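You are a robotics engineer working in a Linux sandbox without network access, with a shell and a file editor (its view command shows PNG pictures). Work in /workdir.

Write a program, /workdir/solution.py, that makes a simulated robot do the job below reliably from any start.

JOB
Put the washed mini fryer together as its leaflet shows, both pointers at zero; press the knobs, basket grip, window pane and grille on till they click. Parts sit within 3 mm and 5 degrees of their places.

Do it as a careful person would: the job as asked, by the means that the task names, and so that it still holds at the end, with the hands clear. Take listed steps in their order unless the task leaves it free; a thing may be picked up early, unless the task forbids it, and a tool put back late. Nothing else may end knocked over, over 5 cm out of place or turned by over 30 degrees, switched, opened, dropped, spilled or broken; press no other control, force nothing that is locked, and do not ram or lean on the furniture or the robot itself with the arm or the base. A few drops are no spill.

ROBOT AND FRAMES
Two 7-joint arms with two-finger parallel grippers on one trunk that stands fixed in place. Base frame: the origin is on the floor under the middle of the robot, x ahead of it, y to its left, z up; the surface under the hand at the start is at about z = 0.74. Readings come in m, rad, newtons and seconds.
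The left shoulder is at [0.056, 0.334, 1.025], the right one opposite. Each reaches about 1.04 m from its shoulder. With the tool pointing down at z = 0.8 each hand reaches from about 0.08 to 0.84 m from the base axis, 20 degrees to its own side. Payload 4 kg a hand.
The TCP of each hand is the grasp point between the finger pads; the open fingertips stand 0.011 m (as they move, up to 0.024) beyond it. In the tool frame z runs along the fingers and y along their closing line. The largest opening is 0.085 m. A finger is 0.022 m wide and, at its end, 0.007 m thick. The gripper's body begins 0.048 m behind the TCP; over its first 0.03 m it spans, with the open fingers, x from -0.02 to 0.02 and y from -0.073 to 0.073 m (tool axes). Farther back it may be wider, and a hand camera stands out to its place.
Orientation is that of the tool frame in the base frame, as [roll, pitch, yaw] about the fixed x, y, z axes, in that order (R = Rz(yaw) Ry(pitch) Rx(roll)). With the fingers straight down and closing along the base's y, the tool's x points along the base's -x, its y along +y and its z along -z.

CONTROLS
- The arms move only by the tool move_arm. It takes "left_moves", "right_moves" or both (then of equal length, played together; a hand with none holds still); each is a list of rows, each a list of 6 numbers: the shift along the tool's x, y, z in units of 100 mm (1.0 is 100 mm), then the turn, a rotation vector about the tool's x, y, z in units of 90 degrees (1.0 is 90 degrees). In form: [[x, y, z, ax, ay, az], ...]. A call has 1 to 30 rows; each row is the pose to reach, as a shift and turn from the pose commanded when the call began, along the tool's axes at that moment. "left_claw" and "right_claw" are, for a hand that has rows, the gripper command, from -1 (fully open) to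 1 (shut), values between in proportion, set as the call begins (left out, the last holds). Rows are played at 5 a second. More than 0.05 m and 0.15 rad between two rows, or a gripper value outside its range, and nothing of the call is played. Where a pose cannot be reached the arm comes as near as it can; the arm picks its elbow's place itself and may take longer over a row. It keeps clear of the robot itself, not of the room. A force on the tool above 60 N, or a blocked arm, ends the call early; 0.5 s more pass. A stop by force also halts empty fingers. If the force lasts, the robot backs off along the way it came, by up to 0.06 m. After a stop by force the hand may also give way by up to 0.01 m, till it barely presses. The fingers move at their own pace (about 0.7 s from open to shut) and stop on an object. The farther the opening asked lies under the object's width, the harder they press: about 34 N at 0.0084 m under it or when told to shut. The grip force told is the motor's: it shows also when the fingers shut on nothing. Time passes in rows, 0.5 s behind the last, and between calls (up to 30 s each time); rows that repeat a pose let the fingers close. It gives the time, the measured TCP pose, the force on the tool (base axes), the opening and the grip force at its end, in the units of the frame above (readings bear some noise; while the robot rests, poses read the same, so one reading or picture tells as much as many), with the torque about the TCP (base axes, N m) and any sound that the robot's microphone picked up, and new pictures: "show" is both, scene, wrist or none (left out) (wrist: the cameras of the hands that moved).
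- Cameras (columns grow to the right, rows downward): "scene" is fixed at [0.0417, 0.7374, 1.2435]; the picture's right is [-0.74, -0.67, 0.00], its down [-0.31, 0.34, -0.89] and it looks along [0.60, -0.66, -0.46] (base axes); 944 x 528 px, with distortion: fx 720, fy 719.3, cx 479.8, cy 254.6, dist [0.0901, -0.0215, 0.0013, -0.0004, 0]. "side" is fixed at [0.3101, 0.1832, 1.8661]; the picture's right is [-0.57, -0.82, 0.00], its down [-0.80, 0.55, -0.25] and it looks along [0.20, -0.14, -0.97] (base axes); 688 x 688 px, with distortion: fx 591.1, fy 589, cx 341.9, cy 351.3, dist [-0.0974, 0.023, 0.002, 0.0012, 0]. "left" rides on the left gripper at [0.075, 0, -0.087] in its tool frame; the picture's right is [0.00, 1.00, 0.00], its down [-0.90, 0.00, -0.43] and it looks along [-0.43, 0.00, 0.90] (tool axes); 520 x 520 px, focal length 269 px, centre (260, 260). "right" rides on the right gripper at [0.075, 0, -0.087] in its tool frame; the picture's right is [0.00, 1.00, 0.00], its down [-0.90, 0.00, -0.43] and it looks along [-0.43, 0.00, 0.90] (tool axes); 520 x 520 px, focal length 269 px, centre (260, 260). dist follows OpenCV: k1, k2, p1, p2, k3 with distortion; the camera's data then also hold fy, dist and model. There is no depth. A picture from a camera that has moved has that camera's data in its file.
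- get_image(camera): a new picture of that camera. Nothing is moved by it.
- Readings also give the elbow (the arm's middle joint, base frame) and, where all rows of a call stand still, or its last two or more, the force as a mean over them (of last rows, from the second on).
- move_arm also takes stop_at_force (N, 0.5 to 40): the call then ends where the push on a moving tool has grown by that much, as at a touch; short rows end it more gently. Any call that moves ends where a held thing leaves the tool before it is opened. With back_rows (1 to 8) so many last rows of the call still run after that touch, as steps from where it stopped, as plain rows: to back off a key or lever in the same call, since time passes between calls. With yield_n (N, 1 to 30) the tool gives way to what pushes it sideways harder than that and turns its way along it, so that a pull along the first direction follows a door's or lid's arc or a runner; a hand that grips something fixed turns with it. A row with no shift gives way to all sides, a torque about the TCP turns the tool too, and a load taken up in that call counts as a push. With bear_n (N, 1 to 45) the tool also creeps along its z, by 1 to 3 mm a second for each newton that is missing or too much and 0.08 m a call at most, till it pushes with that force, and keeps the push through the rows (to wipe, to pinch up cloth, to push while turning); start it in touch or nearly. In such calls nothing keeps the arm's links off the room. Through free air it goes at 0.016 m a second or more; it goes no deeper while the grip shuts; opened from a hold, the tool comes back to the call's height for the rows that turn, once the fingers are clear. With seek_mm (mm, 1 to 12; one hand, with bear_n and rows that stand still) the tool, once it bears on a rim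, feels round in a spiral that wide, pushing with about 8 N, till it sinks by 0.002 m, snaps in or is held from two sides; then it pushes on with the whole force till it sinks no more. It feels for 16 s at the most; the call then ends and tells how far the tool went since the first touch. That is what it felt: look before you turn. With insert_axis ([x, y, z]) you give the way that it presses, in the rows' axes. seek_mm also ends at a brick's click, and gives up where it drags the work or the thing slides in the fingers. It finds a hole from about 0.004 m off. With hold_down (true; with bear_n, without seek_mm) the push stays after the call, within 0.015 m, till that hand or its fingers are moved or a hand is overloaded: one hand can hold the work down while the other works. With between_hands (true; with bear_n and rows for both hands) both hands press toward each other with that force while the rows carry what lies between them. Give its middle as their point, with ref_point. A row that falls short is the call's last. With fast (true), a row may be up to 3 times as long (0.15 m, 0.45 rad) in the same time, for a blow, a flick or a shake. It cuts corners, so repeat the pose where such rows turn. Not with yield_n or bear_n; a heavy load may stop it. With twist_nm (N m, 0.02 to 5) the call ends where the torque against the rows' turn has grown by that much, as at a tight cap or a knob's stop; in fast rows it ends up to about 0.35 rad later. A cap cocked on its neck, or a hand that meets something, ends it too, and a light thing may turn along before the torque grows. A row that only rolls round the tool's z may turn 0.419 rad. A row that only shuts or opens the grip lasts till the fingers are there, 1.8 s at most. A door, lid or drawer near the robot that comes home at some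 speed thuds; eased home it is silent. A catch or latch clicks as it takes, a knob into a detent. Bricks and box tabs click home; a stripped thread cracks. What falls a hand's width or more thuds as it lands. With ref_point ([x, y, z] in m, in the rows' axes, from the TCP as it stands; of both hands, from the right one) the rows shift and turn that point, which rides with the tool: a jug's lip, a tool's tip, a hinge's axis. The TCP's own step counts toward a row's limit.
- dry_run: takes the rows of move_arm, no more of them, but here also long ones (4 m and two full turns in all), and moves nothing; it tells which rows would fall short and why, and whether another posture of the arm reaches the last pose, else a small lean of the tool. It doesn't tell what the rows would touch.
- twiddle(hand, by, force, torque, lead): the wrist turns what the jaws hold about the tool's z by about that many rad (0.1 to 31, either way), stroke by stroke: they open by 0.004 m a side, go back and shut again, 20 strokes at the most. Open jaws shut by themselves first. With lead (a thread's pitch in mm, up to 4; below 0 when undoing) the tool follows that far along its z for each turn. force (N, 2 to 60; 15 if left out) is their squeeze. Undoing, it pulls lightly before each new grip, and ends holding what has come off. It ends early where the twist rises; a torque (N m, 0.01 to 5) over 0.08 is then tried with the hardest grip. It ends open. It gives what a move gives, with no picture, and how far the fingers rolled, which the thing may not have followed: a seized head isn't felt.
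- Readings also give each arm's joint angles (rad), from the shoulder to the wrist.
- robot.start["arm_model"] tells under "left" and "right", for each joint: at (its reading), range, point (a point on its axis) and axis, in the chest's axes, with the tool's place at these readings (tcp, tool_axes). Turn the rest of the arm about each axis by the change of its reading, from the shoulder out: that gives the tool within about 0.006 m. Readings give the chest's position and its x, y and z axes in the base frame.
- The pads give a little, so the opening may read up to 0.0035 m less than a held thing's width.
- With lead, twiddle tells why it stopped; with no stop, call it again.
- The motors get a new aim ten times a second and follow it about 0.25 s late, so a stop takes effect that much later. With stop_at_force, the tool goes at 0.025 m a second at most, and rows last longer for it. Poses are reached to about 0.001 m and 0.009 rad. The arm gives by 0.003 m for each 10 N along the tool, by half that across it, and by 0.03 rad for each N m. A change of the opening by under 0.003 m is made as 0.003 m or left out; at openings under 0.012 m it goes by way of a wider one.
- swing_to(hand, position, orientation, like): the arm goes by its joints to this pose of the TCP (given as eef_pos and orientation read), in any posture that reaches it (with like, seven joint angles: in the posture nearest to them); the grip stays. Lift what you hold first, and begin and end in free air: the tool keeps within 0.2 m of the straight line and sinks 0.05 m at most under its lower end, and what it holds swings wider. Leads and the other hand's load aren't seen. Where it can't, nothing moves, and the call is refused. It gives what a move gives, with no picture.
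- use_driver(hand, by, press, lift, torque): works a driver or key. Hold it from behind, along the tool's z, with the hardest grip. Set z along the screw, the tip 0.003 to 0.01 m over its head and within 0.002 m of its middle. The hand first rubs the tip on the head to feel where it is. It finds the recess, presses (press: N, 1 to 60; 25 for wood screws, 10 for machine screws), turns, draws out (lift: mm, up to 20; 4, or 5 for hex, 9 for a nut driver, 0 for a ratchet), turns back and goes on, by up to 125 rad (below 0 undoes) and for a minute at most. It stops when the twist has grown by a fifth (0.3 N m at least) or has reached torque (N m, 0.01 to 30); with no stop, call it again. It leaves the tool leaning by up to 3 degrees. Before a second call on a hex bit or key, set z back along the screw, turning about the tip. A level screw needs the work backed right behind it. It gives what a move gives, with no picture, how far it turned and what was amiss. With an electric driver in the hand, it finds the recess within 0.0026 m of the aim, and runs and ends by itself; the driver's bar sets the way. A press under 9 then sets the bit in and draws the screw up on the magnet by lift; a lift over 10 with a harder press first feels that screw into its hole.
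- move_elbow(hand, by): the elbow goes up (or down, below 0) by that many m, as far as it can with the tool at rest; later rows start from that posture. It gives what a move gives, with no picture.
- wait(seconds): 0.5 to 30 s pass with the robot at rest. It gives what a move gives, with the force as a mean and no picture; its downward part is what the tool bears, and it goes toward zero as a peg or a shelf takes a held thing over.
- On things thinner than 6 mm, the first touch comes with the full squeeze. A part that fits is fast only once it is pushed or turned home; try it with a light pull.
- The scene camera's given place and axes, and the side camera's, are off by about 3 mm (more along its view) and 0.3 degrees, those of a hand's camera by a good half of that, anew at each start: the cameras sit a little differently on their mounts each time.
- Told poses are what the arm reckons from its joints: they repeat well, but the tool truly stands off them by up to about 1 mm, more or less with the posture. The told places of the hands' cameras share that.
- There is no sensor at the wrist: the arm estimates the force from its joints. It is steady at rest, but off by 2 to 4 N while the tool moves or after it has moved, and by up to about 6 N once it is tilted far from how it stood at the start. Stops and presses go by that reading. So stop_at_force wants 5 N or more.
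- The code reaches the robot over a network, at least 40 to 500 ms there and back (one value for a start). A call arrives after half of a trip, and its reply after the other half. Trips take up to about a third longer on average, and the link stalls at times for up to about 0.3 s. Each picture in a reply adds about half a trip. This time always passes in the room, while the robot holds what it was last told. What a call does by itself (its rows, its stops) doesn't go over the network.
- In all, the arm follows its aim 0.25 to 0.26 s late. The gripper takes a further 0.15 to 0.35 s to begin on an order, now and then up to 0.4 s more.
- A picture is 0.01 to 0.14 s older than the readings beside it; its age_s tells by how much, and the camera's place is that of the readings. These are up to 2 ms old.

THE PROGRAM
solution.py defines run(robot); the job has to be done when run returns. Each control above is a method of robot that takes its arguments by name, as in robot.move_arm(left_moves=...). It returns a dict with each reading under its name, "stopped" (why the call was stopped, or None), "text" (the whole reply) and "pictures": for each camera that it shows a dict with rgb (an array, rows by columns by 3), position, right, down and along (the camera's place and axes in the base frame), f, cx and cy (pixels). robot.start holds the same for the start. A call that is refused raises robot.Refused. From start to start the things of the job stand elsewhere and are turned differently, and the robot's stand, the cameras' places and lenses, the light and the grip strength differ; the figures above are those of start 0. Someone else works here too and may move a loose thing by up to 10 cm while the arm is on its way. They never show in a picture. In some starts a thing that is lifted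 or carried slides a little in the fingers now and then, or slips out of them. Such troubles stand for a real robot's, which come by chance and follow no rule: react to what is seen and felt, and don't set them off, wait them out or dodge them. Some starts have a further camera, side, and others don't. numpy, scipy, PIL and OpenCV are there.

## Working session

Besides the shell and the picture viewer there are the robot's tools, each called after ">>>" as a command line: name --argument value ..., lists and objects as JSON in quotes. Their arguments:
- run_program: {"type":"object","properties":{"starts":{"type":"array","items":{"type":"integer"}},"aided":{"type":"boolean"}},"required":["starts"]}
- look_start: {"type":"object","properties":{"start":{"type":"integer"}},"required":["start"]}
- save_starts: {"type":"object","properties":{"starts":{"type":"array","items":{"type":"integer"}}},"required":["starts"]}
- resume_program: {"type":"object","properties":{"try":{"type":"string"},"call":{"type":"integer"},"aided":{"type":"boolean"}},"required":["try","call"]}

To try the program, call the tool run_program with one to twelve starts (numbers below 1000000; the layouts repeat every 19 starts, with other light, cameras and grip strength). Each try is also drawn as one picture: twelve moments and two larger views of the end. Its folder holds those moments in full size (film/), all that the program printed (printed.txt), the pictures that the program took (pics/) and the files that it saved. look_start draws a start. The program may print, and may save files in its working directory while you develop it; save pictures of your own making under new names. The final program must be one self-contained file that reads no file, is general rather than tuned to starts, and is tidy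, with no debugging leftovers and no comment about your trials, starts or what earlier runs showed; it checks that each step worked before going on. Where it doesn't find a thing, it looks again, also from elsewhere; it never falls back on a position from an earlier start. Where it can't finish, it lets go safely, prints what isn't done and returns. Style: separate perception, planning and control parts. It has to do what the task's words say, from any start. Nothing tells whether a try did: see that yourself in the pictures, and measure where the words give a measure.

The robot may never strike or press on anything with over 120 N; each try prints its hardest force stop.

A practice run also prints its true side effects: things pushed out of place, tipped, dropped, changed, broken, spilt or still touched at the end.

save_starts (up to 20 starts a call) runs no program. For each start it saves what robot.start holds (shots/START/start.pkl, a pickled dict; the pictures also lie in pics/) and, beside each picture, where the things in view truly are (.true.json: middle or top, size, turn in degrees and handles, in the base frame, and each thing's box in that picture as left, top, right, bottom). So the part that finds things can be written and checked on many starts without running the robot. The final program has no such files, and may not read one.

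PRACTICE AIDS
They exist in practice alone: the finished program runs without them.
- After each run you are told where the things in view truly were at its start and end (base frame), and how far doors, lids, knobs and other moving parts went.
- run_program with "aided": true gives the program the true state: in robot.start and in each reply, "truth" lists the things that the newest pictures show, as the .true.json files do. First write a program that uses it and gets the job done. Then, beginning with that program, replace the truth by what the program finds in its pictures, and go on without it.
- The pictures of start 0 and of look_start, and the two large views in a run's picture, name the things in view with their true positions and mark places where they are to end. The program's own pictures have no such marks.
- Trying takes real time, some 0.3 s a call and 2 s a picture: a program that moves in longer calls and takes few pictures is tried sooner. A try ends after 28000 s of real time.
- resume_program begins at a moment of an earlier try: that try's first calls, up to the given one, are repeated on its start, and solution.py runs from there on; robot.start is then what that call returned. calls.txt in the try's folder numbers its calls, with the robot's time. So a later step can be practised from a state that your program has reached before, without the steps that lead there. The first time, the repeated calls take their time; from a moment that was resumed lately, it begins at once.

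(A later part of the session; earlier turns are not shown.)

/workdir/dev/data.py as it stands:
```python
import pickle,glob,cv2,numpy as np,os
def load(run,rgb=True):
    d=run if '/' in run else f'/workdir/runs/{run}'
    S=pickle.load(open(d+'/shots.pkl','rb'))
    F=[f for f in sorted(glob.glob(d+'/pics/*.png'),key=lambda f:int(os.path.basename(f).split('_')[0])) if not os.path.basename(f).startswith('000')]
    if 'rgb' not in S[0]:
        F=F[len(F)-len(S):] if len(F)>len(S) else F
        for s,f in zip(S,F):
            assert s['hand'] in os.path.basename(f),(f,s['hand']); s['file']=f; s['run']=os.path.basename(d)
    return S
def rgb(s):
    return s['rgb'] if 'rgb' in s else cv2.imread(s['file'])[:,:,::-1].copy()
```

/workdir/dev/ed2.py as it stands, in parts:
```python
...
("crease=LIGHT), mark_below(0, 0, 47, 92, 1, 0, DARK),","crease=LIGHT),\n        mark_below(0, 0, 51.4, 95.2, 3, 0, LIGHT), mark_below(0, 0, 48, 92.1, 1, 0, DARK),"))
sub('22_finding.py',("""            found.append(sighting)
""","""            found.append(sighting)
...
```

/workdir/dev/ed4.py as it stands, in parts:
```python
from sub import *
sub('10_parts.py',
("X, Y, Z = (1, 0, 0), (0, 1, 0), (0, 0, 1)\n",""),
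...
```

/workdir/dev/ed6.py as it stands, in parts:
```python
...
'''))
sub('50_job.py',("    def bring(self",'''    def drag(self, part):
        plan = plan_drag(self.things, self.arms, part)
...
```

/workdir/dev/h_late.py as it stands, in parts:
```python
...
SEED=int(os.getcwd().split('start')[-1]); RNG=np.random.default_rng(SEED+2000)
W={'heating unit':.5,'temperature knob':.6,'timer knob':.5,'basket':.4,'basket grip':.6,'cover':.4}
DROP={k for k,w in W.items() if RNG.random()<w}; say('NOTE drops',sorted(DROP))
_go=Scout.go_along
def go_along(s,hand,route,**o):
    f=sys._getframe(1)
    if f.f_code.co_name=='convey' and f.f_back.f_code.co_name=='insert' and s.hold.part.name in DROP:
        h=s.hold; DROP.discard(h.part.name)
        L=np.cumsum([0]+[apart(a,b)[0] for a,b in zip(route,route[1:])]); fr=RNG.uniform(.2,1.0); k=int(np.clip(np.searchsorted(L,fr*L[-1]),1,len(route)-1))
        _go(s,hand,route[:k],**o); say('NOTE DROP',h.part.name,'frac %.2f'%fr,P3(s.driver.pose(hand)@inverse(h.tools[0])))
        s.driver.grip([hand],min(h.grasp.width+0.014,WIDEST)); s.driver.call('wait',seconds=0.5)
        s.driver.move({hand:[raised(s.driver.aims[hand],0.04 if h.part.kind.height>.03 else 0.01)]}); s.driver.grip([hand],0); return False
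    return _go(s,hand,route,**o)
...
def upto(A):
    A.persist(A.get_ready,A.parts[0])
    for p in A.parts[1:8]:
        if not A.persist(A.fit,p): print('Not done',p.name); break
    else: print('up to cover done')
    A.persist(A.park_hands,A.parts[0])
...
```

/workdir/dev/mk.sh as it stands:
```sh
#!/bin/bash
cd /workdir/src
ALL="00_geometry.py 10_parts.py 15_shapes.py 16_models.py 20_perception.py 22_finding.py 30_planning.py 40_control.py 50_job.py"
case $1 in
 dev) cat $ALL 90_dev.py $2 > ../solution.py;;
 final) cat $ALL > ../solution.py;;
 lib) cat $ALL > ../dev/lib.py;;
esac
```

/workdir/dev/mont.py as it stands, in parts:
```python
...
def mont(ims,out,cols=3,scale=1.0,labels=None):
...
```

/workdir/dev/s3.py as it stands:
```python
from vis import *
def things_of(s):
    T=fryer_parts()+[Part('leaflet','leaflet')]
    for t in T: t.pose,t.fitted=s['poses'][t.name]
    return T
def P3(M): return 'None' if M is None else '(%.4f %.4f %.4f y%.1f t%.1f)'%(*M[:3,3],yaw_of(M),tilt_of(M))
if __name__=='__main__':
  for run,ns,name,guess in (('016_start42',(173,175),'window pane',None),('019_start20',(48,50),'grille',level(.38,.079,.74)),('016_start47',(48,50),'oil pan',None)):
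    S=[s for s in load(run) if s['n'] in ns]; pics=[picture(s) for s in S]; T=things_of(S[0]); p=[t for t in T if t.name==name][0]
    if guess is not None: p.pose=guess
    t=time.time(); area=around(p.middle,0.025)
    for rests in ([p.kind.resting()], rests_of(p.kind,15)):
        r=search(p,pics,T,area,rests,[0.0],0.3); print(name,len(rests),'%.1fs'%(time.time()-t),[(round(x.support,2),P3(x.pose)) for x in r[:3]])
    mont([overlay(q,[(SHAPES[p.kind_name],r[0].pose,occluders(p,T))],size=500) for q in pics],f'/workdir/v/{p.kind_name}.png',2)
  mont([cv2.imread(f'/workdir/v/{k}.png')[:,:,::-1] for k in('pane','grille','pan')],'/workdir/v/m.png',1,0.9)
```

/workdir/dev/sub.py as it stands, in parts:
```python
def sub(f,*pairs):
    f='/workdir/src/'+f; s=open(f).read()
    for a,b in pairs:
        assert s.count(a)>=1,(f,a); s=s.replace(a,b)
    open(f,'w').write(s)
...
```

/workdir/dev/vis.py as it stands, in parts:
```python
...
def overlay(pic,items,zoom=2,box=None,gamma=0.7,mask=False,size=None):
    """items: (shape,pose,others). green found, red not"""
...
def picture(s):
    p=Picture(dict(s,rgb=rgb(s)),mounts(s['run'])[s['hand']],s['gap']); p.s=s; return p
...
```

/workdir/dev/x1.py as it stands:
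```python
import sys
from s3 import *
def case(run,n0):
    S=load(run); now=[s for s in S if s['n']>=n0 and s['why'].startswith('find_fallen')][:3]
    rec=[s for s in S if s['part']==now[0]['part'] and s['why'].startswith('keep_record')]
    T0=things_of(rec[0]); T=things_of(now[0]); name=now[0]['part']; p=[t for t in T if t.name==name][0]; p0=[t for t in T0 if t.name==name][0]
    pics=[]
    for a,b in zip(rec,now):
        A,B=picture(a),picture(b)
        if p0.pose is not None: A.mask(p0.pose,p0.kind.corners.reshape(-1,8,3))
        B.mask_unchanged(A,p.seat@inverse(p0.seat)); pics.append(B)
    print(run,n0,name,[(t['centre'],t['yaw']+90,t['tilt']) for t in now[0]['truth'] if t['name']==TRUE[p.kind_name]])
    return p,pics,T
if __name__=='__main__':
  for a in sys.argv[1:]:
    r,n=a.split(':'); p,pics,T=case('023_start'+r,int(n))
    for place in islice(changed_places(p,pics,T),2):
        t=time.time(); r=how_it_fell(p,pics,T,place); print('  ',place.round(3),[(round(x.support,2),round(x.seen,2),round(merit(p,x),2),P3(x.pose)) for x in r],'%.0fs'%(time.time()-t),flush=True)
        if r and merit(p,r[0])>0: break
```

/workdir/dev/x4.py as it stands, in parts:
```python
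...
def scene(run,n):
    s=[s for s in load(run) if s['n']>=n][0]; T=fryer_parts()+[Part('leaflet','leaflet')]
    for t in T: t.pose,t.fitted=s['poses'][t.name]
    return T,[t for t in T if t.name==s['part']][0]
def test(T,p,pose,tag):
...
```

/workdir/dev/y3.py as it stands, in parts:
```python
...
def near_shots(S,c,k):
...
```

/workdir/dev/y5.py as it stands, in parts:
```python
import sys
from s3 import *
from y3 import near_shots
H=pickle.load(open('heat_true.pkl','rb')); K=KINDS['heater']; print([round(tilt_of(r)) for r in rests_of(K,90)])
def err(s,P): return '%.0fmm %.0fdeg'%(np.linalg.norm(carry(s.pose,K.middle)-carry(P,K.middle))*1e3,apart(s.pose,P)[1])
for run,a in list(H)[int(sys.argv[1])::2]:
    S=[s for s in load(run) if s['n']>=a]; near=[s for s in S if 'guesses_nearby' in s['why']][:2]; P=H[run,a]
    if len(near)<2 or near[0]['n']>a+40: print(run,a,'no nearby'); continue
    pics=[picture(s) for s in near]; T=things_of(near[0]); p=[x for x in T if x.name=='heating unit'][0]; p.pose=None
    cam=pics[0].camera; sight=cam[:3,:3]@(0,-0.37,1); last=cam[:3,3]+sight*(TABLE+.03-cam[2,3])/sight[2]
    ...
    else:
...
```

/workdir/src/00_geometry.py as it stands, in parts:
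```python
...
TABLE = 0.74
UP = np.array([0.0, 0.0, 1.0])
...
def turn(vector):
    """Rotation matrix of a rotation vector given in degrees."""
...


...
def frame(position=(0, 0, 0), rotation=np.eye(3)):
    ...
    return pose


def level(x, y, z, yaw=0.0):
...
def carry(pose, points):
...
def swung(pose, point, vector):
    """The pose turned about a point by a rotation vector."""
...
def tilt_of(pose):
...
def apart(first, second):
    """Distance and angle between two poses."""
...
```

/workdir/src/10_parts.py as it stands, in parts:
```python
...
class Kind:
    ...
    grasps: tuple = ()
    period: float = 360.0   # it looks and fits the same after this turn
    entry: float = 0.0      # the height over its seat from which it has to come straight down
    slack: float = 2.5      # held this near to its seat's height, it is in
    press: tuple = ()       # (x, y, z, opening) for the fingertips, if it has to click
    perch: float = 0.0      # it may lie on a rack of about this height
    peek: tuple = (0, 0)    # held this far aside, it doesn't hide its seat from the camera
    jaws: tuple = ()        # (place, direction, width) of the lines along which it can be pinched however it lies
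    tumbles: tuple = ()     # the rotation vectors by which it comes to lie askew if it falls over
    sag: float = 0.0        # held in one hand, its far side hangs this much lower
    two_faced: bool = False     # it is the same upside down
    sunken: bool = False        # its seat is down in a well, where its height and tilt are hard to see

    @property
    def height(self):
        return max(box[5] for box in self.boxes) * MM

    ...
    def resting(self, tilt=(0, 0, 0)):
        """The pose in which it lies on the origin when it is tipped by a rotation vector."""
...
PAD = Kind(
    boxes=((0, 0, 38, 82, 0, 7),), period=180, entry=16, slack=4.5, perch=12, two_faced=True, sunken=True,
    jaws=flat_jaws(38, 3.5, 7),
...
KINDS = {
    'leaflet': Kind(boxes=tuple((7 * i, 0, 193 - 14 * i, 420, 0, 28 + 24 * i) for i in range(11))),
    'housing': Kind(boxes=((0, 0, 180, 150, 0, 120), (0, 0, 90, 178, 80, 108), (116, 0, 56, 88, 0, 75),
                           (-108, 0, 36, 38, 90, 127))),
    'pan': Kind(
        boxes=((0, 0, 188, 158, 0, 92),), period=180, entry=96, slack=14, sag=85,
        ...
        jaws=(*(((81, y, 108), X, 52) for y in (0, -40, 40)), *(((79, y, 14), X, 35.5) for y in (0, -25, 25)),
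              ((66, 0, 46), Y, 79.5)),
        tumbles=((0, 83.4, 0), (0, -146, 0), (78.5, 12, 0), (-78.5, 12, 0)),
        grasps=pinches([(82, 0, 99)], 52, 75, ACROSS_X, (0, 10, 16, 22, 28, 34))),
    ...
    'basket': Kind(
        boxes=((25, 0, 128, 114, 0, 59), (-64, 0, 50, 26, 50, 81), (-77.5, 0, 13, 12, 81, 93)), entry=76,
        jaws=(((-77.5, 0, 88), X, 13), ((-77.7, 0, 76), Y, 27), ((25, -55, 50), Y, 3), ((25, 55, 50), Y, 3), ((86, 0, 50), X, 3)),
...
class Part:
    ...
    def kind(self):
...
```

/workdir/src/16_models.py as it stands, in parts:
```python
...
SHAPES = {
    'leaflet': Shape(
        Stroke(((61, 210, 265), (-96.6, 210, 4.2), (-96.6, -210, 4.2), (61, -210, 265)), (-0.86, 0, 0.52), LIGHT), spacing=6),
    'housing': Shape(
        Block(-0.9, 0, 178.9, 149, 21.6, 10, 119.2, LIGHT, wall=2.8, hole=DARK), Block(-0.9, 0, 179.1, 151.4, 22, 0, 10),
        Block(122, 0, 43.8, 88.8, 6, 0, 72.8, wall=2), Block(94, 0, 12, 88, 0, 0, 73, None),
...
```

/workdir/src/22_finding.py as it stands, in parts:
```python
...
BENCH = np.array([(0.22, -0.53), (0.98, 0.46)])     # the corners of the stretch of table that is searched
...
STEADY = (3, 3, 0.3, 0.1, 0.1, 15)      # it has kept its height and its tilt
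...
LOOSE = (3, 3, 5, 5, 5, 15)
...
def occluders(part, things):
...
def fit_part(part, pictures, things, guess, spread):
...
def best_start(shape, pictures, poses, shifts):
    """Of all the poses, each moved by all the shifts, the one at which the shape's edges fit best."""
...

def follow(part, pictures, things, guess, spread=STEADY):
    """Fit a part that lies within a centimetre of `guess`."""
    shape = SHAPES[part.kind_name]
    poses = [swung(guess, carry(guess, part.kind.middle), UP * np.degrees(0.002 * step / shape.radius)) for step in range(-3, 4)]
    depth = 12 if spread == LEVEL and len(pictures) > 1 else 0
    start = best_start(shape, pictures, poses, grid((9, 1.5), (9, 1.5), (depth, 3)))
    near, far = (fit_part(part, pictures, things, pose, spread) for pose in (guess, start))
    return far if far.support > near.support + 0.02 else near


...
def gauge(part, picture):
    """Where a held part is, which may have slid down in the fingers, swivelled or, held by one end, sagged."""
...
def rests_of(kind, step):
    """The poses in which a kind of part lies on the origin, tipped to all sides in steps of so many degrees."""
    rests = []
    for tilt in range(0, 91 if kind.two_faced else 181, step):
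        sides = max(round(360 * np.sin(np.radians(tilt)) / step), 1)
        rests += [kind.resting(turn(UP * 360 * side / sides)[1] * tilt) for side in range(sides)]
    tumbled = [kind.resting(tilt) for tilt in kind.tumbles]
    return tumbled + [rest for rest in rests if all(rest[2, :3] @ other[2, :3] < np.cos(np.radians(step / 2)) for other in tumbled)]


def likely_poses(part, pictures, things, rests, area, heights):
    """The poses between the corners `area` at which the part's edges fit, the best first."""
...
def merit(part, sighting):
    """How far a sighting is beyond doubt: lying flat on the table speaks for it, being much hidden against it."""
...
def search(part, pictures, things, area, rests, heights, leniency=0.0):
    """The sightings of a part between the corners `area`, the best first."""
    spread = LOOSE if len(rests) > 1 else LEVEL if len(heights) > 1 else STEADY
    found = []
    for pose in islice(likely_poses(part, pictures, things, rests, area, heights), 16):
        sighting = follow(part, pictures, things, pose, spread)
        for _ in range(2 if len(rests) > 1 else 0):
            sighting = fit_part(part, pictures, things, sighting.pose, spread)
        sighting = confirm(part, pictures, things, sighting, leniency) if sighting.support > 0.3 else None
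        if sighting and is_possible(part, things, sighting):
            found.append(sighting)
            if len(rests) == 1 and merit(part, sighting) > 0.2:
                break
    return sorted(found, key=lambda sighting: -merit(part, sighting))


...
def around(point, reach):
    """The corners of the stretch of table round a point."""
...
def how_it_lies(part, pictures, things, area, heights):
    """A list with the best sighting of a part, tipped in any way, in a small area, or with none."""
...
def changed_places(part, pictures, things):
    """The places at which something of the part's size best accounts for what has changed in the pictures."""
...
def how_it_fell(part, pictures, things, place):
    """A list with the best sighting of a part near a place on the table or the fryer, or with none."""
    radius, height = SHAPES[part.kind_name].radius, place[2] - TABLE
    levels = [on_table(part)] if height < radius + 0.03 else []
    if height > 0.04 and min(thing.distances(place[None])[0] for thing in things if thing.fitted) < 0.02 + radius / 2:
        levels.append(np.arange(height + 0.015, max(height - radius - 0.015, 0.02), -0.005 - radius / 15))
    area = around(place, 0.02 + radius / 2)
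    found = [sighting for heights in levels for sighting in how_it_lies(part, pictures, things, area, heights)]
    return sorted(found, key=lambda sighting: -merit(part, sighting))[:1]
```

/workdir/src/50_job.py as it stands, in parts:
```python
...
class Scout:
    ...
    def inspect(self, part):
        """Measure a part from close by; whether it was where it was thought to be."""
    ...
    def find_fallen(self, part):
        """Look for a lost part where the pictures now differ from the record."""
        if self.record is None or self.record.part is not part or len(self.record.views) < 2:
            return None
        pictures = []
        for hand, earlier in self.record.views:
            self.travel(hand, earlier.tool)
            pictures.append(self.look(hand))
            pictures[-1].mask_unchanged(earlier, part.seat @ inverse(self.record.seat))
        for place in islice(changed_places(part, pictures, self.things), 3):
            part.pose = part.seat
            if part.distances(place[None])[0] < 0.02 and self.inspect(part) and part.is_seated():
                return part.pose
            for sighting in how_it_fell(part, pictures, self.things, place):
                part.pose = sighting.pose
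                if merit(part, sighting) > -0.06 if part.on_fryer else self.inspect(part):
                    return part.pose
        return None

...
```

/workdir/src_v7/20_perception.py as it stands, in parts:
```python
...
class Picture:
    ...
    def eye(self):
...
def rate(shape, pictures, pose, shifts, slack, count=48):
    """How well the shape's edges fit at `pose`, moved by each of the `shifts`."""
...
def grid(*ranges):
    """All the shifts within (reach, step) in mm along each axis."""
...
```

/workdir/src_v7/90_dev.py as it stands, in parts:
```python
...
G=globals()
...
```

```bash
cd /workdir/dev; cat > y7.py <<'EOF'
import sys
from s3 import *
from x1 import case
for a in sys.argv[1:]:
    r,n=a.split(':'); p,pics,T=case(r,int(n))
    for place in islice(changed_places(p,pics,T),3):
        t=time.time(); r=how_it_fell(p,pics,T,place); print('  ',a,place.round(3),[(round(float(x.support),2),round(float(x.seen),2),round(float(merit(p,x)),2),P3(x.pose),carry(x.pose,p.kind.middle).round(3)) for x in r],'%.0fs'%(time.time()-t),flush=True)
        if r and merit(p,r[0])>0: break
EOF
export OMP_NUM_THREADS=1 OPENBLAS_NUM_THREADS=1; (timeout 560 python y7.py 025_start115:492 025_start111:231 025_start113:80 & timeout 560 python y7.py 025_start115:80 025_start108:133 025_start112:78 025_start109:78; wait)
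```

```text
025_start115 492 basket [([0.557, -0.046, 0.86], -8.0, 51)]
   025_start115:492 [ 0.62  -0.025  0.885] [] 95s
025_start115 80 heating unit [([0.631, -0.169, 0.805], 30.0, 79)]
   025_start115:80 [ 0.73  -0.175  0.815] [] 104s
   025_start115:492 [ 0.51  -0.025  0.765] [] 24s
   025_start115:80 [ 0.73  -0.305  0.745] [] 37s
   025_start115:492 [ 0.67  -0.115  0.755] [] 22s
025_start111 231 basket [([0.559, -0.052, 0.839], 3.0, 5)]
   025_start111:231 [ 0.61  -0.055  0.895] [(0.91, 0.89, 0.15, '(0.5652 -0.0517 0.9028 y3.0 t175.3)', array([ 0.561, -0.052,  0.856]))] 131s
025_start113 80 heating unit [([0.753, -0.254, 0.85], 196.0, 76)]
   025_start113:80 [ 0.73  -0.245  0.745] [] 30s
   025_start115:80 [ 0.68  -0.065  0.935] [] 167s
025_start108 133 heating unit [([0.811, -0.359, 0.855], 257.0, 83)]
   025_start108:133 [ 0.81  -0.335  0.745] [] 16s
   025_start108:133 [ 0.71  -0.265  0.875] [] 0s
   025_start108:133 [ 0.69  -0.385  0.745] [] 15s
   025_start113:80 [ 0.77  -0.125  0.855] [] 78s
   025_start113:80 [ 0.65  -0.345  0.745] [] 18s
025_start112 78 heating unit [([0.73, -0.167, 0.847], -22.0, 89)]
   025_start112:78 [ 0.79  -0.135  0.795] [] 65s
   025_start112:78 [0.79  0.075 0.795] [] 26s
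   025_start112:78 [ 0.67  -0.165  0.745] [(0.54, 0.58, -0.09, '(0.6613 -0.1360 0.8417 y-42.3 t84.4)', array([ 0.724, -0.162,  0.849]))] 19s
025_start109 78 heating unit [([0.642, -0.159, 0.826], -3.0, 46)]
   025_start109:78 [ 0.74  -0.145  0.785] [] 78s
   025_start109:78 [ 0.61  -0.155  0.745] [(0.76, 0.71, 0.14, '(0.6270 -0.2050 0.7783 y-10.3 t45.9)', array([ 0.641, -0.158,  0.826]))] 18s
```

```bash
cd /workdir/dev; cat > y8.py <<'EOF'
from s3 import *
from x1 import case
p,pics,T=case('025_start115',492); sh=SHAPES['basket']; c=np.array([0.557,-0.046,0.86]); cand=[]
for side in range(0,360,10):
    for yaw in range(-30,31,6):
        R=turn(UP*yaw)@turn(turn(UP*side)[1]*51); P=frame(c-R@p.kind.middle,R); G=grid((9,3),(9,3),(6,3)); f=rate(sh,pics,P,G,3,96); cand.append((f.max(),frame(G[f.argmax()])@P))
cand.sort(key=lambda x:-x[0]); res=[]
for f,P in cand[:6]:
    s=follow(p,pics,T,P,LOOSE)
    for _ in range(3): s=fit_part(p,pics,T,s.pose,LOOSE)
    res.append(s); print('%.2f %.2f'%(f,s.support),P3(s.pose),carry(s.pose,p.kind.middle).round(3),[(round(float(x.support),2),round(float(x.seen),2)) for x in [fit_part(p,[q],T,s.pose,STEADY) for q in pics]])
s=max(res,key=lambda s:s.support); pickle.dump(s.pose,open('basket_true.pkl','wb')); print('lowest',carry(s.pose,p.kind.corners)[:,2].min()-TABLE)
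mont([cv2.resize(overlay(q,[(sh,s.pose,occluders(p,T))],size=450,mask=False),(450,450)) for q in pics],'/workdir/v/m.png',3)
EOF
python y8.py
```

```text
025_start115 492 basket [([0.557, -0.046, 0.86], -8.0, 51)]
0.76 0.68 (0.5636 -0.0099 0.8315 y-7.8 t51.0) [ 0.558 -0.046  0.861] [(0.6, 1.0), (0.71, 0.99), (0.8, 1.0)]
0.69 0.67 (0.5634 -0.0098 0.8313 y-7.8 t51.0) [ 0.558 -0.046  0.861] [(0.59, 1.0), (0.72, 0.99), (0.8, 1.0)]
0.66 0.68 (0.5635 -0.0098 0.8314 y-7.8 t51.0) [ 0.558 -0.046  0.861] [(0.59, 1.0), (0.72, 0.99), (0.8, 1.0)]
0.58 0.53 (0.5608 -0.0110 0.8259 y-9.7 t51.8) [ 0.557 -0.047  0.855] [(0.57, 1.0), (0.56, 1.0), (0.5, 1.0)]
0.57 0.67 (0.5632 -0.0098 0.8312 y-7.8 t51.0) [ 0.558 -0.046  0.86 ] [(0.57, 1.0), (0.72, 0.99), (0.8, 1.0)]
0.50 0.50 (0.5635 -0.0065 0.8376 y-4.8 t51.3) [ 0.557 -0.042  0.867] [(0.56, 1.0), (0.46, 1.0), (0.51, 0.99)]
lowest 0.04678656059038211
```

View /workdir/v/m.png

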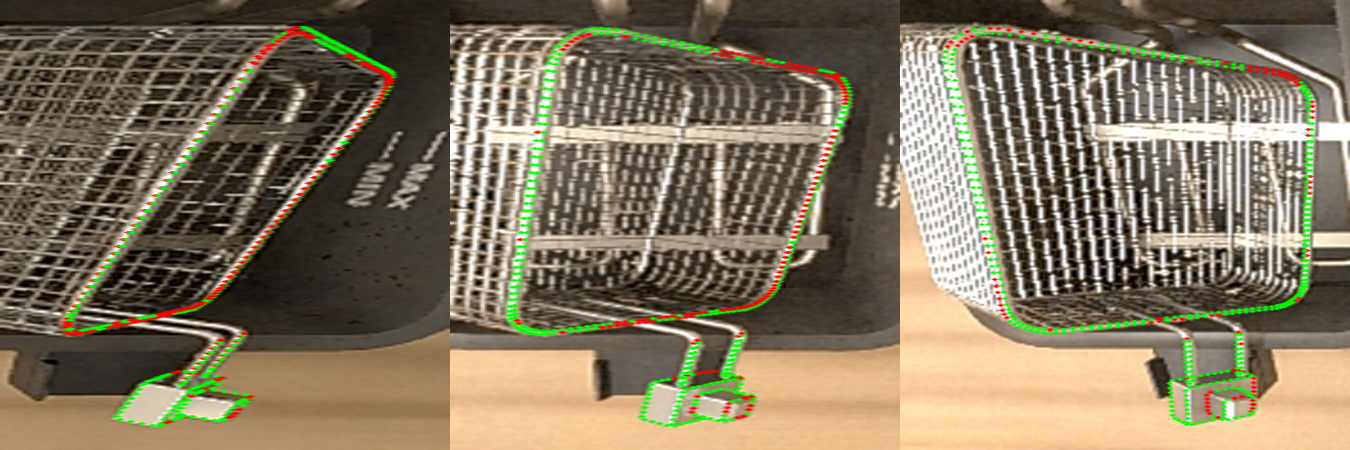

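```bash
cd /workdir/dev; python - <<'EOF'
from sub import *
sub('10_parts.py',
("    tumbles: tuple = ()  ","    tips: int = 180         # how far it may tip over\n    tumbles: tuple = ()  "),
("entry=16, slack=4.5, perch=12, two_faced=True, sunken=True,","entry=16, slack=4.5, perch=12, tips=90, two_faced=True, sunken=True,"),
("(-77.5, 0, 13, 12, 81, 93)), entry=76,","(-77.5, 0, 13, 12, 81, 93)), entry=76, tips=100,"))
sub('22_finding.py',("range(0, 91 if kind.two_faced else 181, step)","range(0, kind.tips + 1, step)"),
("    area = around(place, 0.02 + radius / 2)\n","    area = around(place, 0.02 + max(radius / 2, radius - 0.025))\n"))
sub('50_job.py',("                if merit(part, sighting) > -0.06 if part.on_fryer else self.inspect(part):","                doubt = 0.06 if part.kind.height < 0.02 else 0.1\n                if merit(part, sighting) > -doubt if part.on_fryer else self.inspect(part):"))
EOF
export OMP_NUM_THREADS=1 OPENBLAS_NUM_THREADS=1; (timeout 570 python y7.py 025_start115:492 025_start111:231 025_start113:80 & timeout 570 python y7.py 025_start115:80 025_start112:78 025_start108:133 ; wait)
```

```text
025_start115 492 basket [([0.557, -0.046, 0.86], -8.0, 51)]
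   025_start115:492 [ 0.62  -0.025  0.885] [] 44s
   025_start115:492 [ 0.51  -0.025  0.765] [(0.69, 0.45, -0.16, '(0.5470 0.0492 0.7400 y82.2 t0.0)', array([0.547, 0.049, 0.787]))] 16s
   025_start115:492 [ 0.67  -0.115  0.755] [] 15s
025_start115 80 heating unit [([0.631, -0.169, 0.805], 30.0, 79)]
   025_start115:80 [ 0.73  -0.175  0.815] [] 124s
025_start111 231 basket [([0.559, -0.052, 0.839], 3.0, 5)]
   025_start111:231 [ 0.61  -0.055  0.895] [(0.87, 1.0, 0.11, '(0.5563 -0.0517 0.7918 y3.0 t4.4)', array([ 0.56 , -0.052,  0.838]))] 83s
   025_start115:80 [ 0.73  -0.305  0.745] [] 40s
025_start113 80 heating unit [([0.753, -0.254, 0.85], 196.0, 76)]
   025_start113:80 [ 0.73  -0.245  0.745] [] 39s
   025_start115:80 [ 0.68  -0.065  0.935] [] 207s
   025_start113:80 [ 0.77  -0.125  0.855] [] 189s
   025_start113:80 [ 0.65  -0.345  0.745] [] 34s
025_start112 78 heating unit [([0.73, -0.167, 0.847], -22.0, 89)]
   025_start112:78 [ 0.79  -0.135  0.795] [] 110s
   025_start112:78 [0.79  0.075 0.795] [] 30s
   025_start112:78 [ 0.67  -0.165  0.745] [(0.53, 0.58, -0.09, '(0.6613 -0.1361 0.8416 y-42.0 t84.5)', array([ 0.724, -0.163,  0.848]))] 34s
```

```bash
cd /workdir/dev; cat > y9.py <<'EOF'
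from s3 import *
from x1 import case
p,pics,T=case('025_start115',492); sh=SHAPES['basket']; P=pickle.load(open('basket_true.pkl','rb')); K=p.kind; place=np.array([0.62,-0.025,0.885]); radius=sh.radius; print(radius)
height=place[2]-TABLE; hs=np.arange(height + 0.015, max(height - radius - 0.015, 0.02), -0.005 - radius / 15); print(hs)
def err(Q,P): return '%.0fmm %.0fdeg'%(np.linalg.norm(carry(Q,K.middle)-carry(P,K.middle))*1e3,apart(Q,P)[1])
for i,Q in enumerate(islice(likely_poses(p,pics,T,rests_of(K,15),around(place,0.02+max(radius/2,radius-.025)),hs),60)):
    if i<8 or apart(Q,P)[1]<25:
        f=follow(p,pics,T,Q,LOOSE); f2=fit_part(p,pics,T,fit_part(p,pics,T,f.pose,LOOSE).pose,LOOSE)
        print('  ',i,err(Q,P),'t%.0f'%tilt_of(Q),'rate %.2f'%rate(sh,pics,Q,np.zeros((1,3)),6)[0],'->',err(f.pose,P),'%.2f'%f.support,'->',err(f2.pose,P),'%.2f'%f2.support)
print('true',[rate(sh,pics,P,np.zeros((1,3)),k) for k in (2,4,6,8)], [q.eye[2] for q in pics])
EOF
python y9.py
```

```text
025_start115 492 basket [([0.557, -0.046, 0.86], -8.0, 51)]
0.08935682906191336
[0.16       0.14904288 0.13808576 0.12712863 0.11617151 0.10521439
 0.09425727 0.08330015 0.07234302 0.0613859  0.05042878]
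   0 49mm 144deg t60 rate 0.35 -> 45mm 147deg 0.43 -> 46mm 148deg 0.44
   1 10mm 14deg t60 rate 0.47 -> 9mm 14deg 0.38 -> 9mm 14deg 0.40
   2 21mm 26deg t75 rate 0.40 -> 18mm 27deg 0.42 -> 18mm 27deg 0.43
   3 11mm 8deg t45 rate 0.49 -> 13mm 7deg 0.46 -> 14mm 6deg 0.50
   4 56mm 167deg t90 rate 0.35 -> 54mm 163deg 0.47 -> 53mm 163deg 0.48
   5 14mm 39deg t15 rate 0.42 -> 14mm 39deg 0.41 -> 15mm 39deg 0.41
   6 29mm 112deg t60 rate 0.26 -> 23mm 112deg 0.41 -> 23mm 111deg 0.42
   7 50mm 156deg t75 rate 0.36 -> 54mm 157deg 0.45 -> 54mm 157deg 0.45
   37 36mm 25deg t75 rate 0.36 -> 37mm 24deg 0.44 -> 37mm 24deg 0.45
   38 12mm 22deg t30 rate 0.42 -> 13mm 21deg 0.42 -> 12mm 19deg 0.45
true [array([0.89166667]), array([0.804375]), array([0.73854167]), array([0.69395833])] [np.float64(1.1378701166024476), np.float64(1.1361266333800286), np.float64(1.1376272507662089)]
```

```bash
cd /workdir/dev; python - <<'EOF'
from sub import *
sub('22_finding.py',
("def follow(part,",'''def retilt(part, pictures, pose):
    """The pose, within ten degrees and a centimetre of this one, at which the part's edges fit best."""
    turns = [vector for vector in product(np.linspace(-10, 10, 9), repeat=3) if np.linalg.norm(vector) <= 10]
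    poses = [swung(pose, carry(pose, part.kind.middle), vector) for vector in turns]
    return best_start(SHAPES[part.kind_name], pictures, poses, grid((12, 3), (12, 3), (9, 3)))


def follow(part,'''),
("        sighting = follow(part, pictures, things, pose, spread)\n        for _ in range(2 if","        if len(rests) > 1 and part.kind.height > 0.05:\n            pose = retilt(part, pictures, pose)\n        sighting = follow(part, pictures, things, pose, spread)\n        for _ in range(2 if"),
("0.02 + max(radius / 2, radius - 0.025))","0.02 + max(radius / 2, radius - 0.035))"))
EOF
export OMP_NUM_THREADS=1 OPENBLAS_NUM_THREADS=1; (timeout 570 python y7.py 025_start115:492 025_start111:231 025_start113:80 & timeout 570 python y5.py 0 ; wait)
```

```text
025_start115 492 basket [([0.557, -0.046, 0.86], -8.0, 51)]
   025_start115:492 [ 0.62  -0.025  0.885] [(0.7, 1.0, -0.06, '(0.5637 -0.0104 0.8319 y-7.8 t51.0)', array([ 0.559, -0.046,  0.861]))] 81s
   025_start115:492 [ 0.51  -0.025  0.765] [(0.69, 0.51, -0.13, '(0.5736 0.0452 0.7405 y82.1 t0.1)', array([0.574, 0.045, 0.787]))] 31s
[83, 146, 79, 79, 0, 90]
020_start48 111 dist 0.21 2 [] 126s
   025_start115:492 [ 0.67  -0.115  0.755] [] 30s
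025_start111 231 basket [([0.559, -0.052, 0.839], 3.0, 5)]
   025_start111:231 [ 0.61  -0.055  0.895] [(0.87, 1.0, 0.11, '(0.5563 -0.0517 0.7918 y3.0 t4.4)', array([ 0.56 , -0.052,  0.838]))] 87s
020_start55 58 dist 0.25 12 [(0.66, 0.12, '1mm 0deg'), (0.63, 0.09, '3mm 2deg')] 146s
025_start113 80 heating unit [([0.753, -0.254, 0.85], 196.0, 76)]
   025_start113:80 [ 0.73  -0.245  0.745] [] 57s
025_start108 135 dist 0.19 2 [(0.74, 0.14, '3mm 1deg')] 28s
025_start110 118 dist 0.02 2 [(0.71, 0.17, '3mm 4deg')] 25s
025_start112 186 dist 0.46 12 [(0.69, 0.15, '5mm 2deg'), (0.69, 0.15, '3mm 2deg')] 143s
   025_start113:80 [ 0.77  -0.125  0.855] [] 192s
   025_start113:80 [ 0.65  -0.345  0.745] [] 49s
```

```bash
cd /workdir/dev; cat > y10.py <<'EOF'
import sys
from s3 import *
H=pickle.load(open('heat_true.pkl','rb')); K=KINDS['heater']
def err(s,P): return '%.0fmm %.0fdeg'%(np.linalg.norm(carry(s.pose,K.middle)-carry(P,K.middle))*1e3,apart(s.pose,P)[1])
for run,a in (('025_start113',81),):
    S=[s for s in load(run) if s['n']>=a]; P=H[run,a]; ss=[s for s in S if 'guesses_anywhere' in s['why']][:12]
    pics=[picture(s) for s in ss]; T=things_of(ss[0]); p=[x for x in T if x.name=='heating unit'][0]; p.pose=None; t=time.time()
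    r=search(p,pics,T,BENCH,rests_of(K,90),[0.0],0.2)[:2]
    print(run,a,len(pics),[(round(float(x.support),2),round(float(merit(p,x)),2),err(x,P)) for x in r],'%.0fs'%(time.time()-t),flush=True)
    from y3 import near_shots
    pics=[picture(s) for s in near_shots([s for s in S if s['n']<207],carry(P,K.middle),2)]; t=time.time()
    r=how_it_lies(p,pics,T,around(carry(P,K.middle)+.01,.025),[0.0]); print('close',[(round(float(x.support),2),round(float(merit(p,x)),2),err(x,P)) for x in r],'%.0fs'%(time.time()-t),flush=True)
EOF
cat > y11.py <<'EOF'
from s3 import *
import copy,collections
new=SHAPES['heater']; old=copy.copy(new); old.grazing=0*new.grazing; R=collections.defaultdict(list)
for d in sorted(glob.glob('/workdir/runs/024*'))+sorted(glob.glob('/workdir/runs/022*')):
    for s in load(os.path.basename(d)):
        w=s['why'].split('<'); key=None
        if s['part']=='heating unit' and w[0] in('aim','check_hold') or s['part']=='heating unit' and w[:2]==['look_at','inspect'] or s['part']=='timer knob' and w[0]=='check_hold': key=s['part'][:5]+w[0]
        if key is None: continue
        T=things_of(s); p=[x for x in T if x.name=='heating unit'][0]
        if p.pose is None: continue
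        pic=picture(s); out=[]
        for SHAPES['heater'] in (old,new):
            out.append(gauge(p,pic) if key=='heaticheck_hold' else follow(p,[pic],T,p.pose))
        R[key].append([out[0].support,out[1].support,out[0].seen,out[1].seen,apart(out[0].pose,out[1].pose)[0]*1e3,apart(out[0].pose,out[1].pose)[1]])
for k,v in R.items(): v=np.array(v); print(k,len(v),'median',np.median(v,0).round(2),'min',v.min(0).round(2)[:4],'max',v.max(0).round(2)[4:])
EOF
export OMP_NUM_THREADS=1 OPENBLAS_NUM_THREADS=1; (timeout 570 python y10.py & timeout 570 python y11.py ; wait); cat x4.py | head -40
```

```text
heatilook_at 32 median [0.82 0.82 0.98 0.98 0.   0.  ] min [0.77 0.77 0.94 0.94] max [0. 0.]
heatiaim 8 median [0.81 0.81 0.88 0.88 0.   0.  ] min [0.79 0.79 0.87 0.87] max [0. 0.]
heaticheck_hold 16 median [0.77 0.77 0.72 0.72 0.   0.  ] min [0.74 0.74 0.71 0.71] max [0. 0.]
timercheck_hold 21 median [0.77 0.77 0.65 0.65 0.   0.  ] min [0.69 0.69 0.58 0.58] max [0. 0.]
025_start113 81 12 [(0.57, 0.03, '8mm 6deg'), (0.46, -0.08, '14mm 11deg')] 137s
close [(0.57, -0.03, '5mm 1deg')] 30s
import pickle,time,sys
from lib import *
from data import load
start=pickle.load(open('/workdir/shots/0/start.pkl','rb')); arms={h:Arm(h,start) for h in HANDS}
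def P3(M): return '(%.3f %.3f %.3f y%.0f t%.0f)'%(*M[:3,3],yaw_of(M),tilt_of(M))
def scene(run,n):
    s=[s for s in load(run) if s['n']>=n][0]; T=fryer_parts()+[Part('leaflet','leaflet')]
    for t in T: t.pose,t.fitted=s['poses'][t.name]
    return T,[t for t in T if t.name==s['part']][0]
def test(T,p,pose,tag):
    p.pose=pose; t=time.time(); plan=T,arms,p
    how='seat'; h=None if p.upset else plan_hold(*plan,p.pose,p.seats(),seating=True)
    if not h: how='regrasp'; h=plan_regrasp(*plan)
    if not h: how='right'; h=plan_righting(*plan)
    if h:
        sp,le=spin_and_lean(pose@h.tools[0]); g=spin_and_lean(h.goal@h.tools[0])[1]
        print(tag,how,h.hands,'w%.0f'%(h.grasp.width*1e3),'spin %.0f'%sp,le.round(),'->',g.round(),P3(h.goal),'%.1fs'%(time.time()-t))
    else:
        d=plan_drag(*plan); print(tag,'DRAG',d and (d[0],round(spin_and_lean(d[1])[0]),spin_and_lean(d[1])[1].round(),d[2].round(3)),'%.1fs'%(time.time()-t))
if __name__=='__main__':
    T,p=scene('023_start107',140)
    for x,y,tl in ((.725,.010,180),(.755,-.04,90),(.76,0,0),(.66,.045,0)):
        pose=level(x,y,TABLE,30)@p.kind.resting((tl,0,0)); p.pose=pose
        v=plan_view(Room(T),arms,*close_up(p)); v2=v and plan_view(Room(T),arms,*close_up(p),[v[1]]); print('   views',[a and (a[0],carry(a[1],CAMERA_PLACE).round(2).tolist()) for a in (v,v2)])
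        test(T,p,pose,(x,y,tl))
    T,p=scene('023_start103',150)
    for x,y in ((.66,-.24),(.58,-.22)):
        for yaw in (-40,30,120,200):
            test(T,p,level(x,y,TABLE,yaw)@p.kind.resting((0,85,0)),('back',x,yaw))
    for yaw in (10,100,190):
        for s in (90,-90): test(T,p,level(.62,-.22,TABLE,yaw)@p.kind.resting((s,0,0)),('side',s,yaw))
```

```bash
cd /workdir/dev; bash mk.sh lib; cat > y12.py <<'EOF'
from x4 import *
H=pickle.load(open('heat_true.pkl','rb'))
for (run,a),P in H.items():
    T,p=scene(run,a); test(T,p,P,(run[4:],a,round(tilt_of(P)),carry(P,p.kind.middle)[:2].round(2).tolist()))
T,p=scene('025_start115',496); test(T,p,pickle.load(open('basket_true.pkl','rb')),'basket')
T,p=scene('025_start112',300)
for x,y in ((.72,-.24),(.4,-.1),(.5,.16)):
    for yaw in range(0,360,45): test(T,p,level(x,y,TABLE,yaw)@p.kind.resting((0,83.4,0)),('back',x,yaw))
EOF
timeout 570 python y12.py
```

```text
('start48', 111, 157, [0.84, -0.06]) right ('right',) w36 spin -79 [17. 42.] -> [ 25. -72.] (0.352 -0.125 0.807 y-159 t65) 4.8s
('start51', 59, 79, [0.62, -0.15]) right ('right',) w36 spin -117 [-12.  -5.] -> [ 54. -37.] (0.453 0.138 0.751 y-123 t6) 4.0s
('start55', 58, 146, [0.74, -0.41]) right ('right',) w80 spin -87 [  3. -50.] -> [ 69. -40.] (0.523 0.150 0.770 y150 t16) 2.9s
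('start103', 83, 83, [0.71, -0.18]) right ('right',) w80 spin -39 [-8.  6.] -> [60. -0.] (0.524 0.140 0.763 y0 t13) 2.9s
('start108', 135, 82, [0.81, -0.36]) DRAG None 5.1s
('start110', 82, 147, [0.76, -0.27]) right ('right',) w52 spin 175 [38. 32.] -> [-40.  69.] (0.410 -0.231 0.786 y30 t60) 4.9s
('start110', 118, 86, [0.36, -0.2]) regrasp ('right',) w52 spin -57 [ 32. -55.] -> [ 0. 22.] (0.340 -0.180 0.740 y0 t0) 0.2s
('start112', 79, 89, [0.73, -0.17]) DRAG ('right', 180, array([0., 0.]), array([-0.05 , -0.087,  0.   ])) 3.1s
('start112', 186, 144, [0.45, -0.4]) right ('right',) w80 spin -107 [-15. -48.] -> [ 69. -40.] (0.485 0.149 0.766 y150 t14) 3.2s
('start112', 270, 83, [0.39, -0.05]) DRAG None 4.0s
('start113', 81, 75, [0.75, -0.25]) DRAG None 13.2s
('start115', 82, 79, [0.63, -0.17]) right ('right',) w36 spin -99 [-9.  1.] -> [ 56. -44.] (0.446 0.139 0.762 y-125 t12) 4.9s
('start115', 244, 80, [0.48, 0.08]) right ('left',) w52 spin 113 [-6. 40.] -> [ -0. -40.] (0.500 0.139 0.741 y180 t1) 4.7s
('start109', 144, 79, [0.36, -0.12]) right ('right',) w36 spin 85 [-10. -19.] -> [-32. -45.] (0.378 -0.133 0.752 y148 t6) 5.1s
basket regrasp ('right',) w13 spin -98 [ 7. 50.] -> [0. 0.] (0.540 0.140 0.740 y0 t0) 0.2s
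('back', 0.72, 0) DRAG ('right', 180, array([0., 0.]), array([-0.05,  0.  ,  0.  ])) 2.6s
('back', 0.72, 45) right ('right',) w80 spin 45 [-7. -7.] -> [60. -0.] (0.524 0.140 0.762 y-0 t13) 3.1s
('back', 0.72, 90) right ('right',) w80 spin 90 [ -0. -30.] -> [55.  0.] (0.542 0.140 0.743 y0 t2) 3.2s
('back', 0.72, 135) right ('right',) w80 spin 135 [ 21. -21.] -> [55. -0.] (0.542 0.140 0.743 y0 t2) 4.4s
('back', 0.72, 180) right ('right',) w80 spin 180 [10. -0.] -> [60.  0.] (0.524 0.140 0.762 y-0 t13) 3.5s
('back', 0.72, 225) right ('right',) w80 spin -135 [21. 21.] -> [-48. -28.] (0.378 -0.221 0.743 y-150 t2) 4.0s
('back', 0.72, 270) right ('right',) w80 spin -90 [ 0. 30.] -> [ -0. -55.] (0.380 -0.222 0.743 y-90 t2) 4.1s
('back', 0.72, 315) right ('right',) w80 spin -45 [-7.  7.] -> [60. -0.] (0.524 0.140 0.762 y-0 t13) 3.3s
('back', 0.4, 0) right ('right',) w80 spin 0 [-10.   0.] -> [ 30. -52.] (0.372 -0.086 0.762 y-60 t13) 3.0s
('back', 0.4, 45) DRAG ('right', 135, array([0., 0.]), array([-0.017, -0.098,  0.   ])) 3.7s
('back', 0.4, 90) right ('right',) w80 spin 90 [ -0. -10.] -> [ 0. 60.] (0.380 -0.116 0.762 y90 t13) 3.3s
('back', 0.4, 135) right ('right',) w80 spin 135 [ 21. -21.] -> [-27.  48.] (0.379 -0.098 0.743 y120 t2) 4.2s
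('back', 0.4, 180) right ('right',) w80 spin -0 [30. -0.] -> [55. -0.] (0.462 0.140 0.743 y-0 t2) 4.0s
('back', 0.4, 225) right ('left',) w80 spin -135 [21. 21.] -> [-28. -48.] (0.379 -0.022 0.743 y-120 t2) 3.1s
('back', 0.4, 270) right ('right',) w80 spin -90 [ 0. 30.] -> [ -0. -55.] (0.380 -0.102 0.743 y-90 t2) 3.6s
('back', 0.4, 315) right ('right',) w80 spin -45 [-7.  7.] -> [ 30. -52.] (0.372 -0.086 0.762 y-60 t13) 4.2s
('back', 0.5, 0) right ('left',) w80 spin 180 [-30.   0.] -> [-48. -27.] (0.498 0.139 0.743 y-150 t2) 3.4s
('back', 0.5, 45) right ('left',) w80 spin 45 [-21. -21.] -> [48. 27.] (0.502 0.141 0.743 y30 t2) 3.7s
('back', 0.5, 90) right ('left',) w80 spin 90 [ -0. -30.] -> [-48. -28.] (0.498 0.139 0.743 y-150 t2) 4.4s
('back', 0.5, 135) right ('left',) w80 spin 135 [ 7. -7.] -> [30. 52.] (0.492 0.126 0.762 y60 t13) 4.0s
('back', 0.5, 180) right ('left',) w80 spin 180 [10. -0.] -> [-52. -30.] (0.514 0.148 0.762 y-150 t13) 4.1s
('back', 0.5, 225) right ('left',) w80 spin -135 [21. 21.] -> [-48. -28.] (0.498 0.139 0.743 y-150 t2) 3.9s
('back', 0.5, 270) right ('left',) w80 spin -90 [ 0. 30.] -> [-48. -28.] (0.498 0.139 0.743 y-150 t2) 3.4s
('back', 0.5, 315) right ('right',) w80 spin -45 [-21.  21.] -> [55.  0.] (0.502 0.140 0.743 y-0 t2) 2.7s
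```

```bash
cd /workdir/dev; python - <<'EOF'
from sub import *
sub('10_parts.py',("((66, 0, 46), Y, 79.5)),\n","((66, 0, 46), Y, 79.5), ((29, 0, 68), Y, 27)),\n"))
EOF
bash mk.sh lib; timeout 570 python y12.py | grep -v "w36\|w52\|w13" | head -24
```

```text
('start55', 58, 146, [0.74, -0.41]) right ('right',) w80 spin -87 [  3. -50.] -> [ 69. -40.] (0.523 0.150 0.770 y150 t16) 4.0s
('start103', 83, 83, [0.71, -0.18]) right ('right',) w27 spin -39 [-0. -0.] -> [75.  0.] (0.530 0.140 0.754 y0 t8) 3.3s
('start108', 135, 82, [0.81, -0.36]) DRAG None 4.4s
('start112', 79, 89, [0.73, -0.17]) DRAG ('right', 180, array([0., 0.]), array([-0.05 , -0.087,  0.   ])) 4.1s
('start112', 186, 144, [0.45, -0.4]) right ('right',) w80 spin -107 [-15. -48.] -> [ 69. -40.] (0.485 0.149 0.766 y150 t14) 4.3s
('start112', 270, 83, [0.39, -0.05]) right ('right',) w27 spin 86 [ 4. 50.] -> [  0. -35.] (0.380 -0.062 0.743 y-90 t2) 3.9s
('start113', 81, 75, [0.75, -0.25]) right ('right',) w27 spin -164 [29.  7.] -> [ 39. -23.] (0.541 0.180 0.741 y-30 t0) 4.3s
('back', 0.72, 0) DRAG ('right', 180, array([0., 0.]), array([-0.05,  0.  ,  0.  ])) 3.3s
('back', 0.72, 45) right ('right',) w27 spin 45 [-0. -0.] -> [75.  0.] (0.530 0.140 0.754 y0 t8) 3.6s
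('back', 0.72, 90) right ('right',) w80 spin 90 [ -0. -30.] -> [55.  0.] (0.542 0.140 0.743 y0 t2) 3.3s
('back', 0.72, 135) right ('right',) w27 spin 135 [ 28. -28.] -> [45. -0.] (0.542 0.140 0.743 y-0 t2) 3.3s
('back', 0.72, 180) right ('right',) w27 spin 180 [20. -0.] -> [65.  0.] (0.542 0.140 0.743 y-0 t2) 4.2s
('back', 0.72, 225) right ('right',) w27 spin -135 [35. 35.] -> [-30. -18.] (0.378 -0.221 0.743 y-150 t2) 4.1s
('back', 0.72, 270) right ('right',) w27 spin -90 [ 0. 40.] -> [ -0. -45.] (0.380 -0.222 0.743 y-90 t2) 2.9s
('back', 0.72, 315) right ('right',) w27 spin -45 [-0.  0.] -> [75. -0.] (0.530 0.140 0.754 y-0 t8) 3.7s
('back', 0.4, 0) right ('right',) w27 spin 180 [-20.   0.] -> [65. -0.] (0.462 0.140 0.743 y-0 t2) 3.5s
('back', 0.4, 45) right ('right',) w27 spin -135 [-14. -14.] -> [65. -0.] (0.462 0.140 0.743 y-0 t2) 4.4s
('back', 0.4, 90) right ('right',) w27 spin 90 [ -0. -30.] -> [ 0. 55.] (0.380 -0.098 0.743 y90 t2) 3.6s
('back', 0.4, 135) right ('right',) w27 spin 135 [ 35. -35.] -> [-17.  30.] (0.379 -0.098 0.743 y120 t2) 3.6s
('back', 0.4, 180) right ('right',) w80 spin -0 [30. -0.] -> [55. -0.] (0.462 0.140 0.743 y-0 t2) 4.2s
('back', 0.4, 225) right ('left',) w27 spin -135 [35. 35.] -> [-18. -30.] (0.379 -0.102 0.743 y-120 t2) 4.2s
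('back', 0.4, 270) right ('right',) w27 spin 90 [ 0. 50.] -> [ -0. -35.] (0.380 -0.102 0.743 y-90 t2) 3.7s
('back', 0.4, 315) right ('right',) w27 spin -45 [-28.  28.] -> [ 23. -39.] (0.381 -0.102 0.743 y-60 t2) 3.9s
('back', 0.5, 0) right ('left',) w27 spin 180 [-40.   0.] -> [39. 23.] (0.502 0.141 0.743 y30 t2) 3.9s
```

```bash
cd /workdir; python - <<'EOF'
s=open('dev/h_late.py').read()
s=s.replace("DROP={k for k,w in W.items() if RNG.random()<w};","DROP={'basket'} if SEED%4==3 else {'heating unit'}; LAST=list(DROP)[0];")
s=s.replace("fr=RNG.uniform(.2,1.0)","fr=RNG.uniform(.75,.92) if LAST=='basket' else RNG.uniform(.15,.85)")
s=s.replace("for p in A.parts[1:8]:","for p in A.parts[1:3]+A.parts[5:6]*(LAST=='basket'):").replace("up to cover done","test part done")
open('dev/h_heat.py','w').write(s)
EOF
bash dev/mk.sh dev ../dev/h_heat.py; python -c "import ast;ast.parse(open('solution.py').read())"
```

```text
(no output)
```

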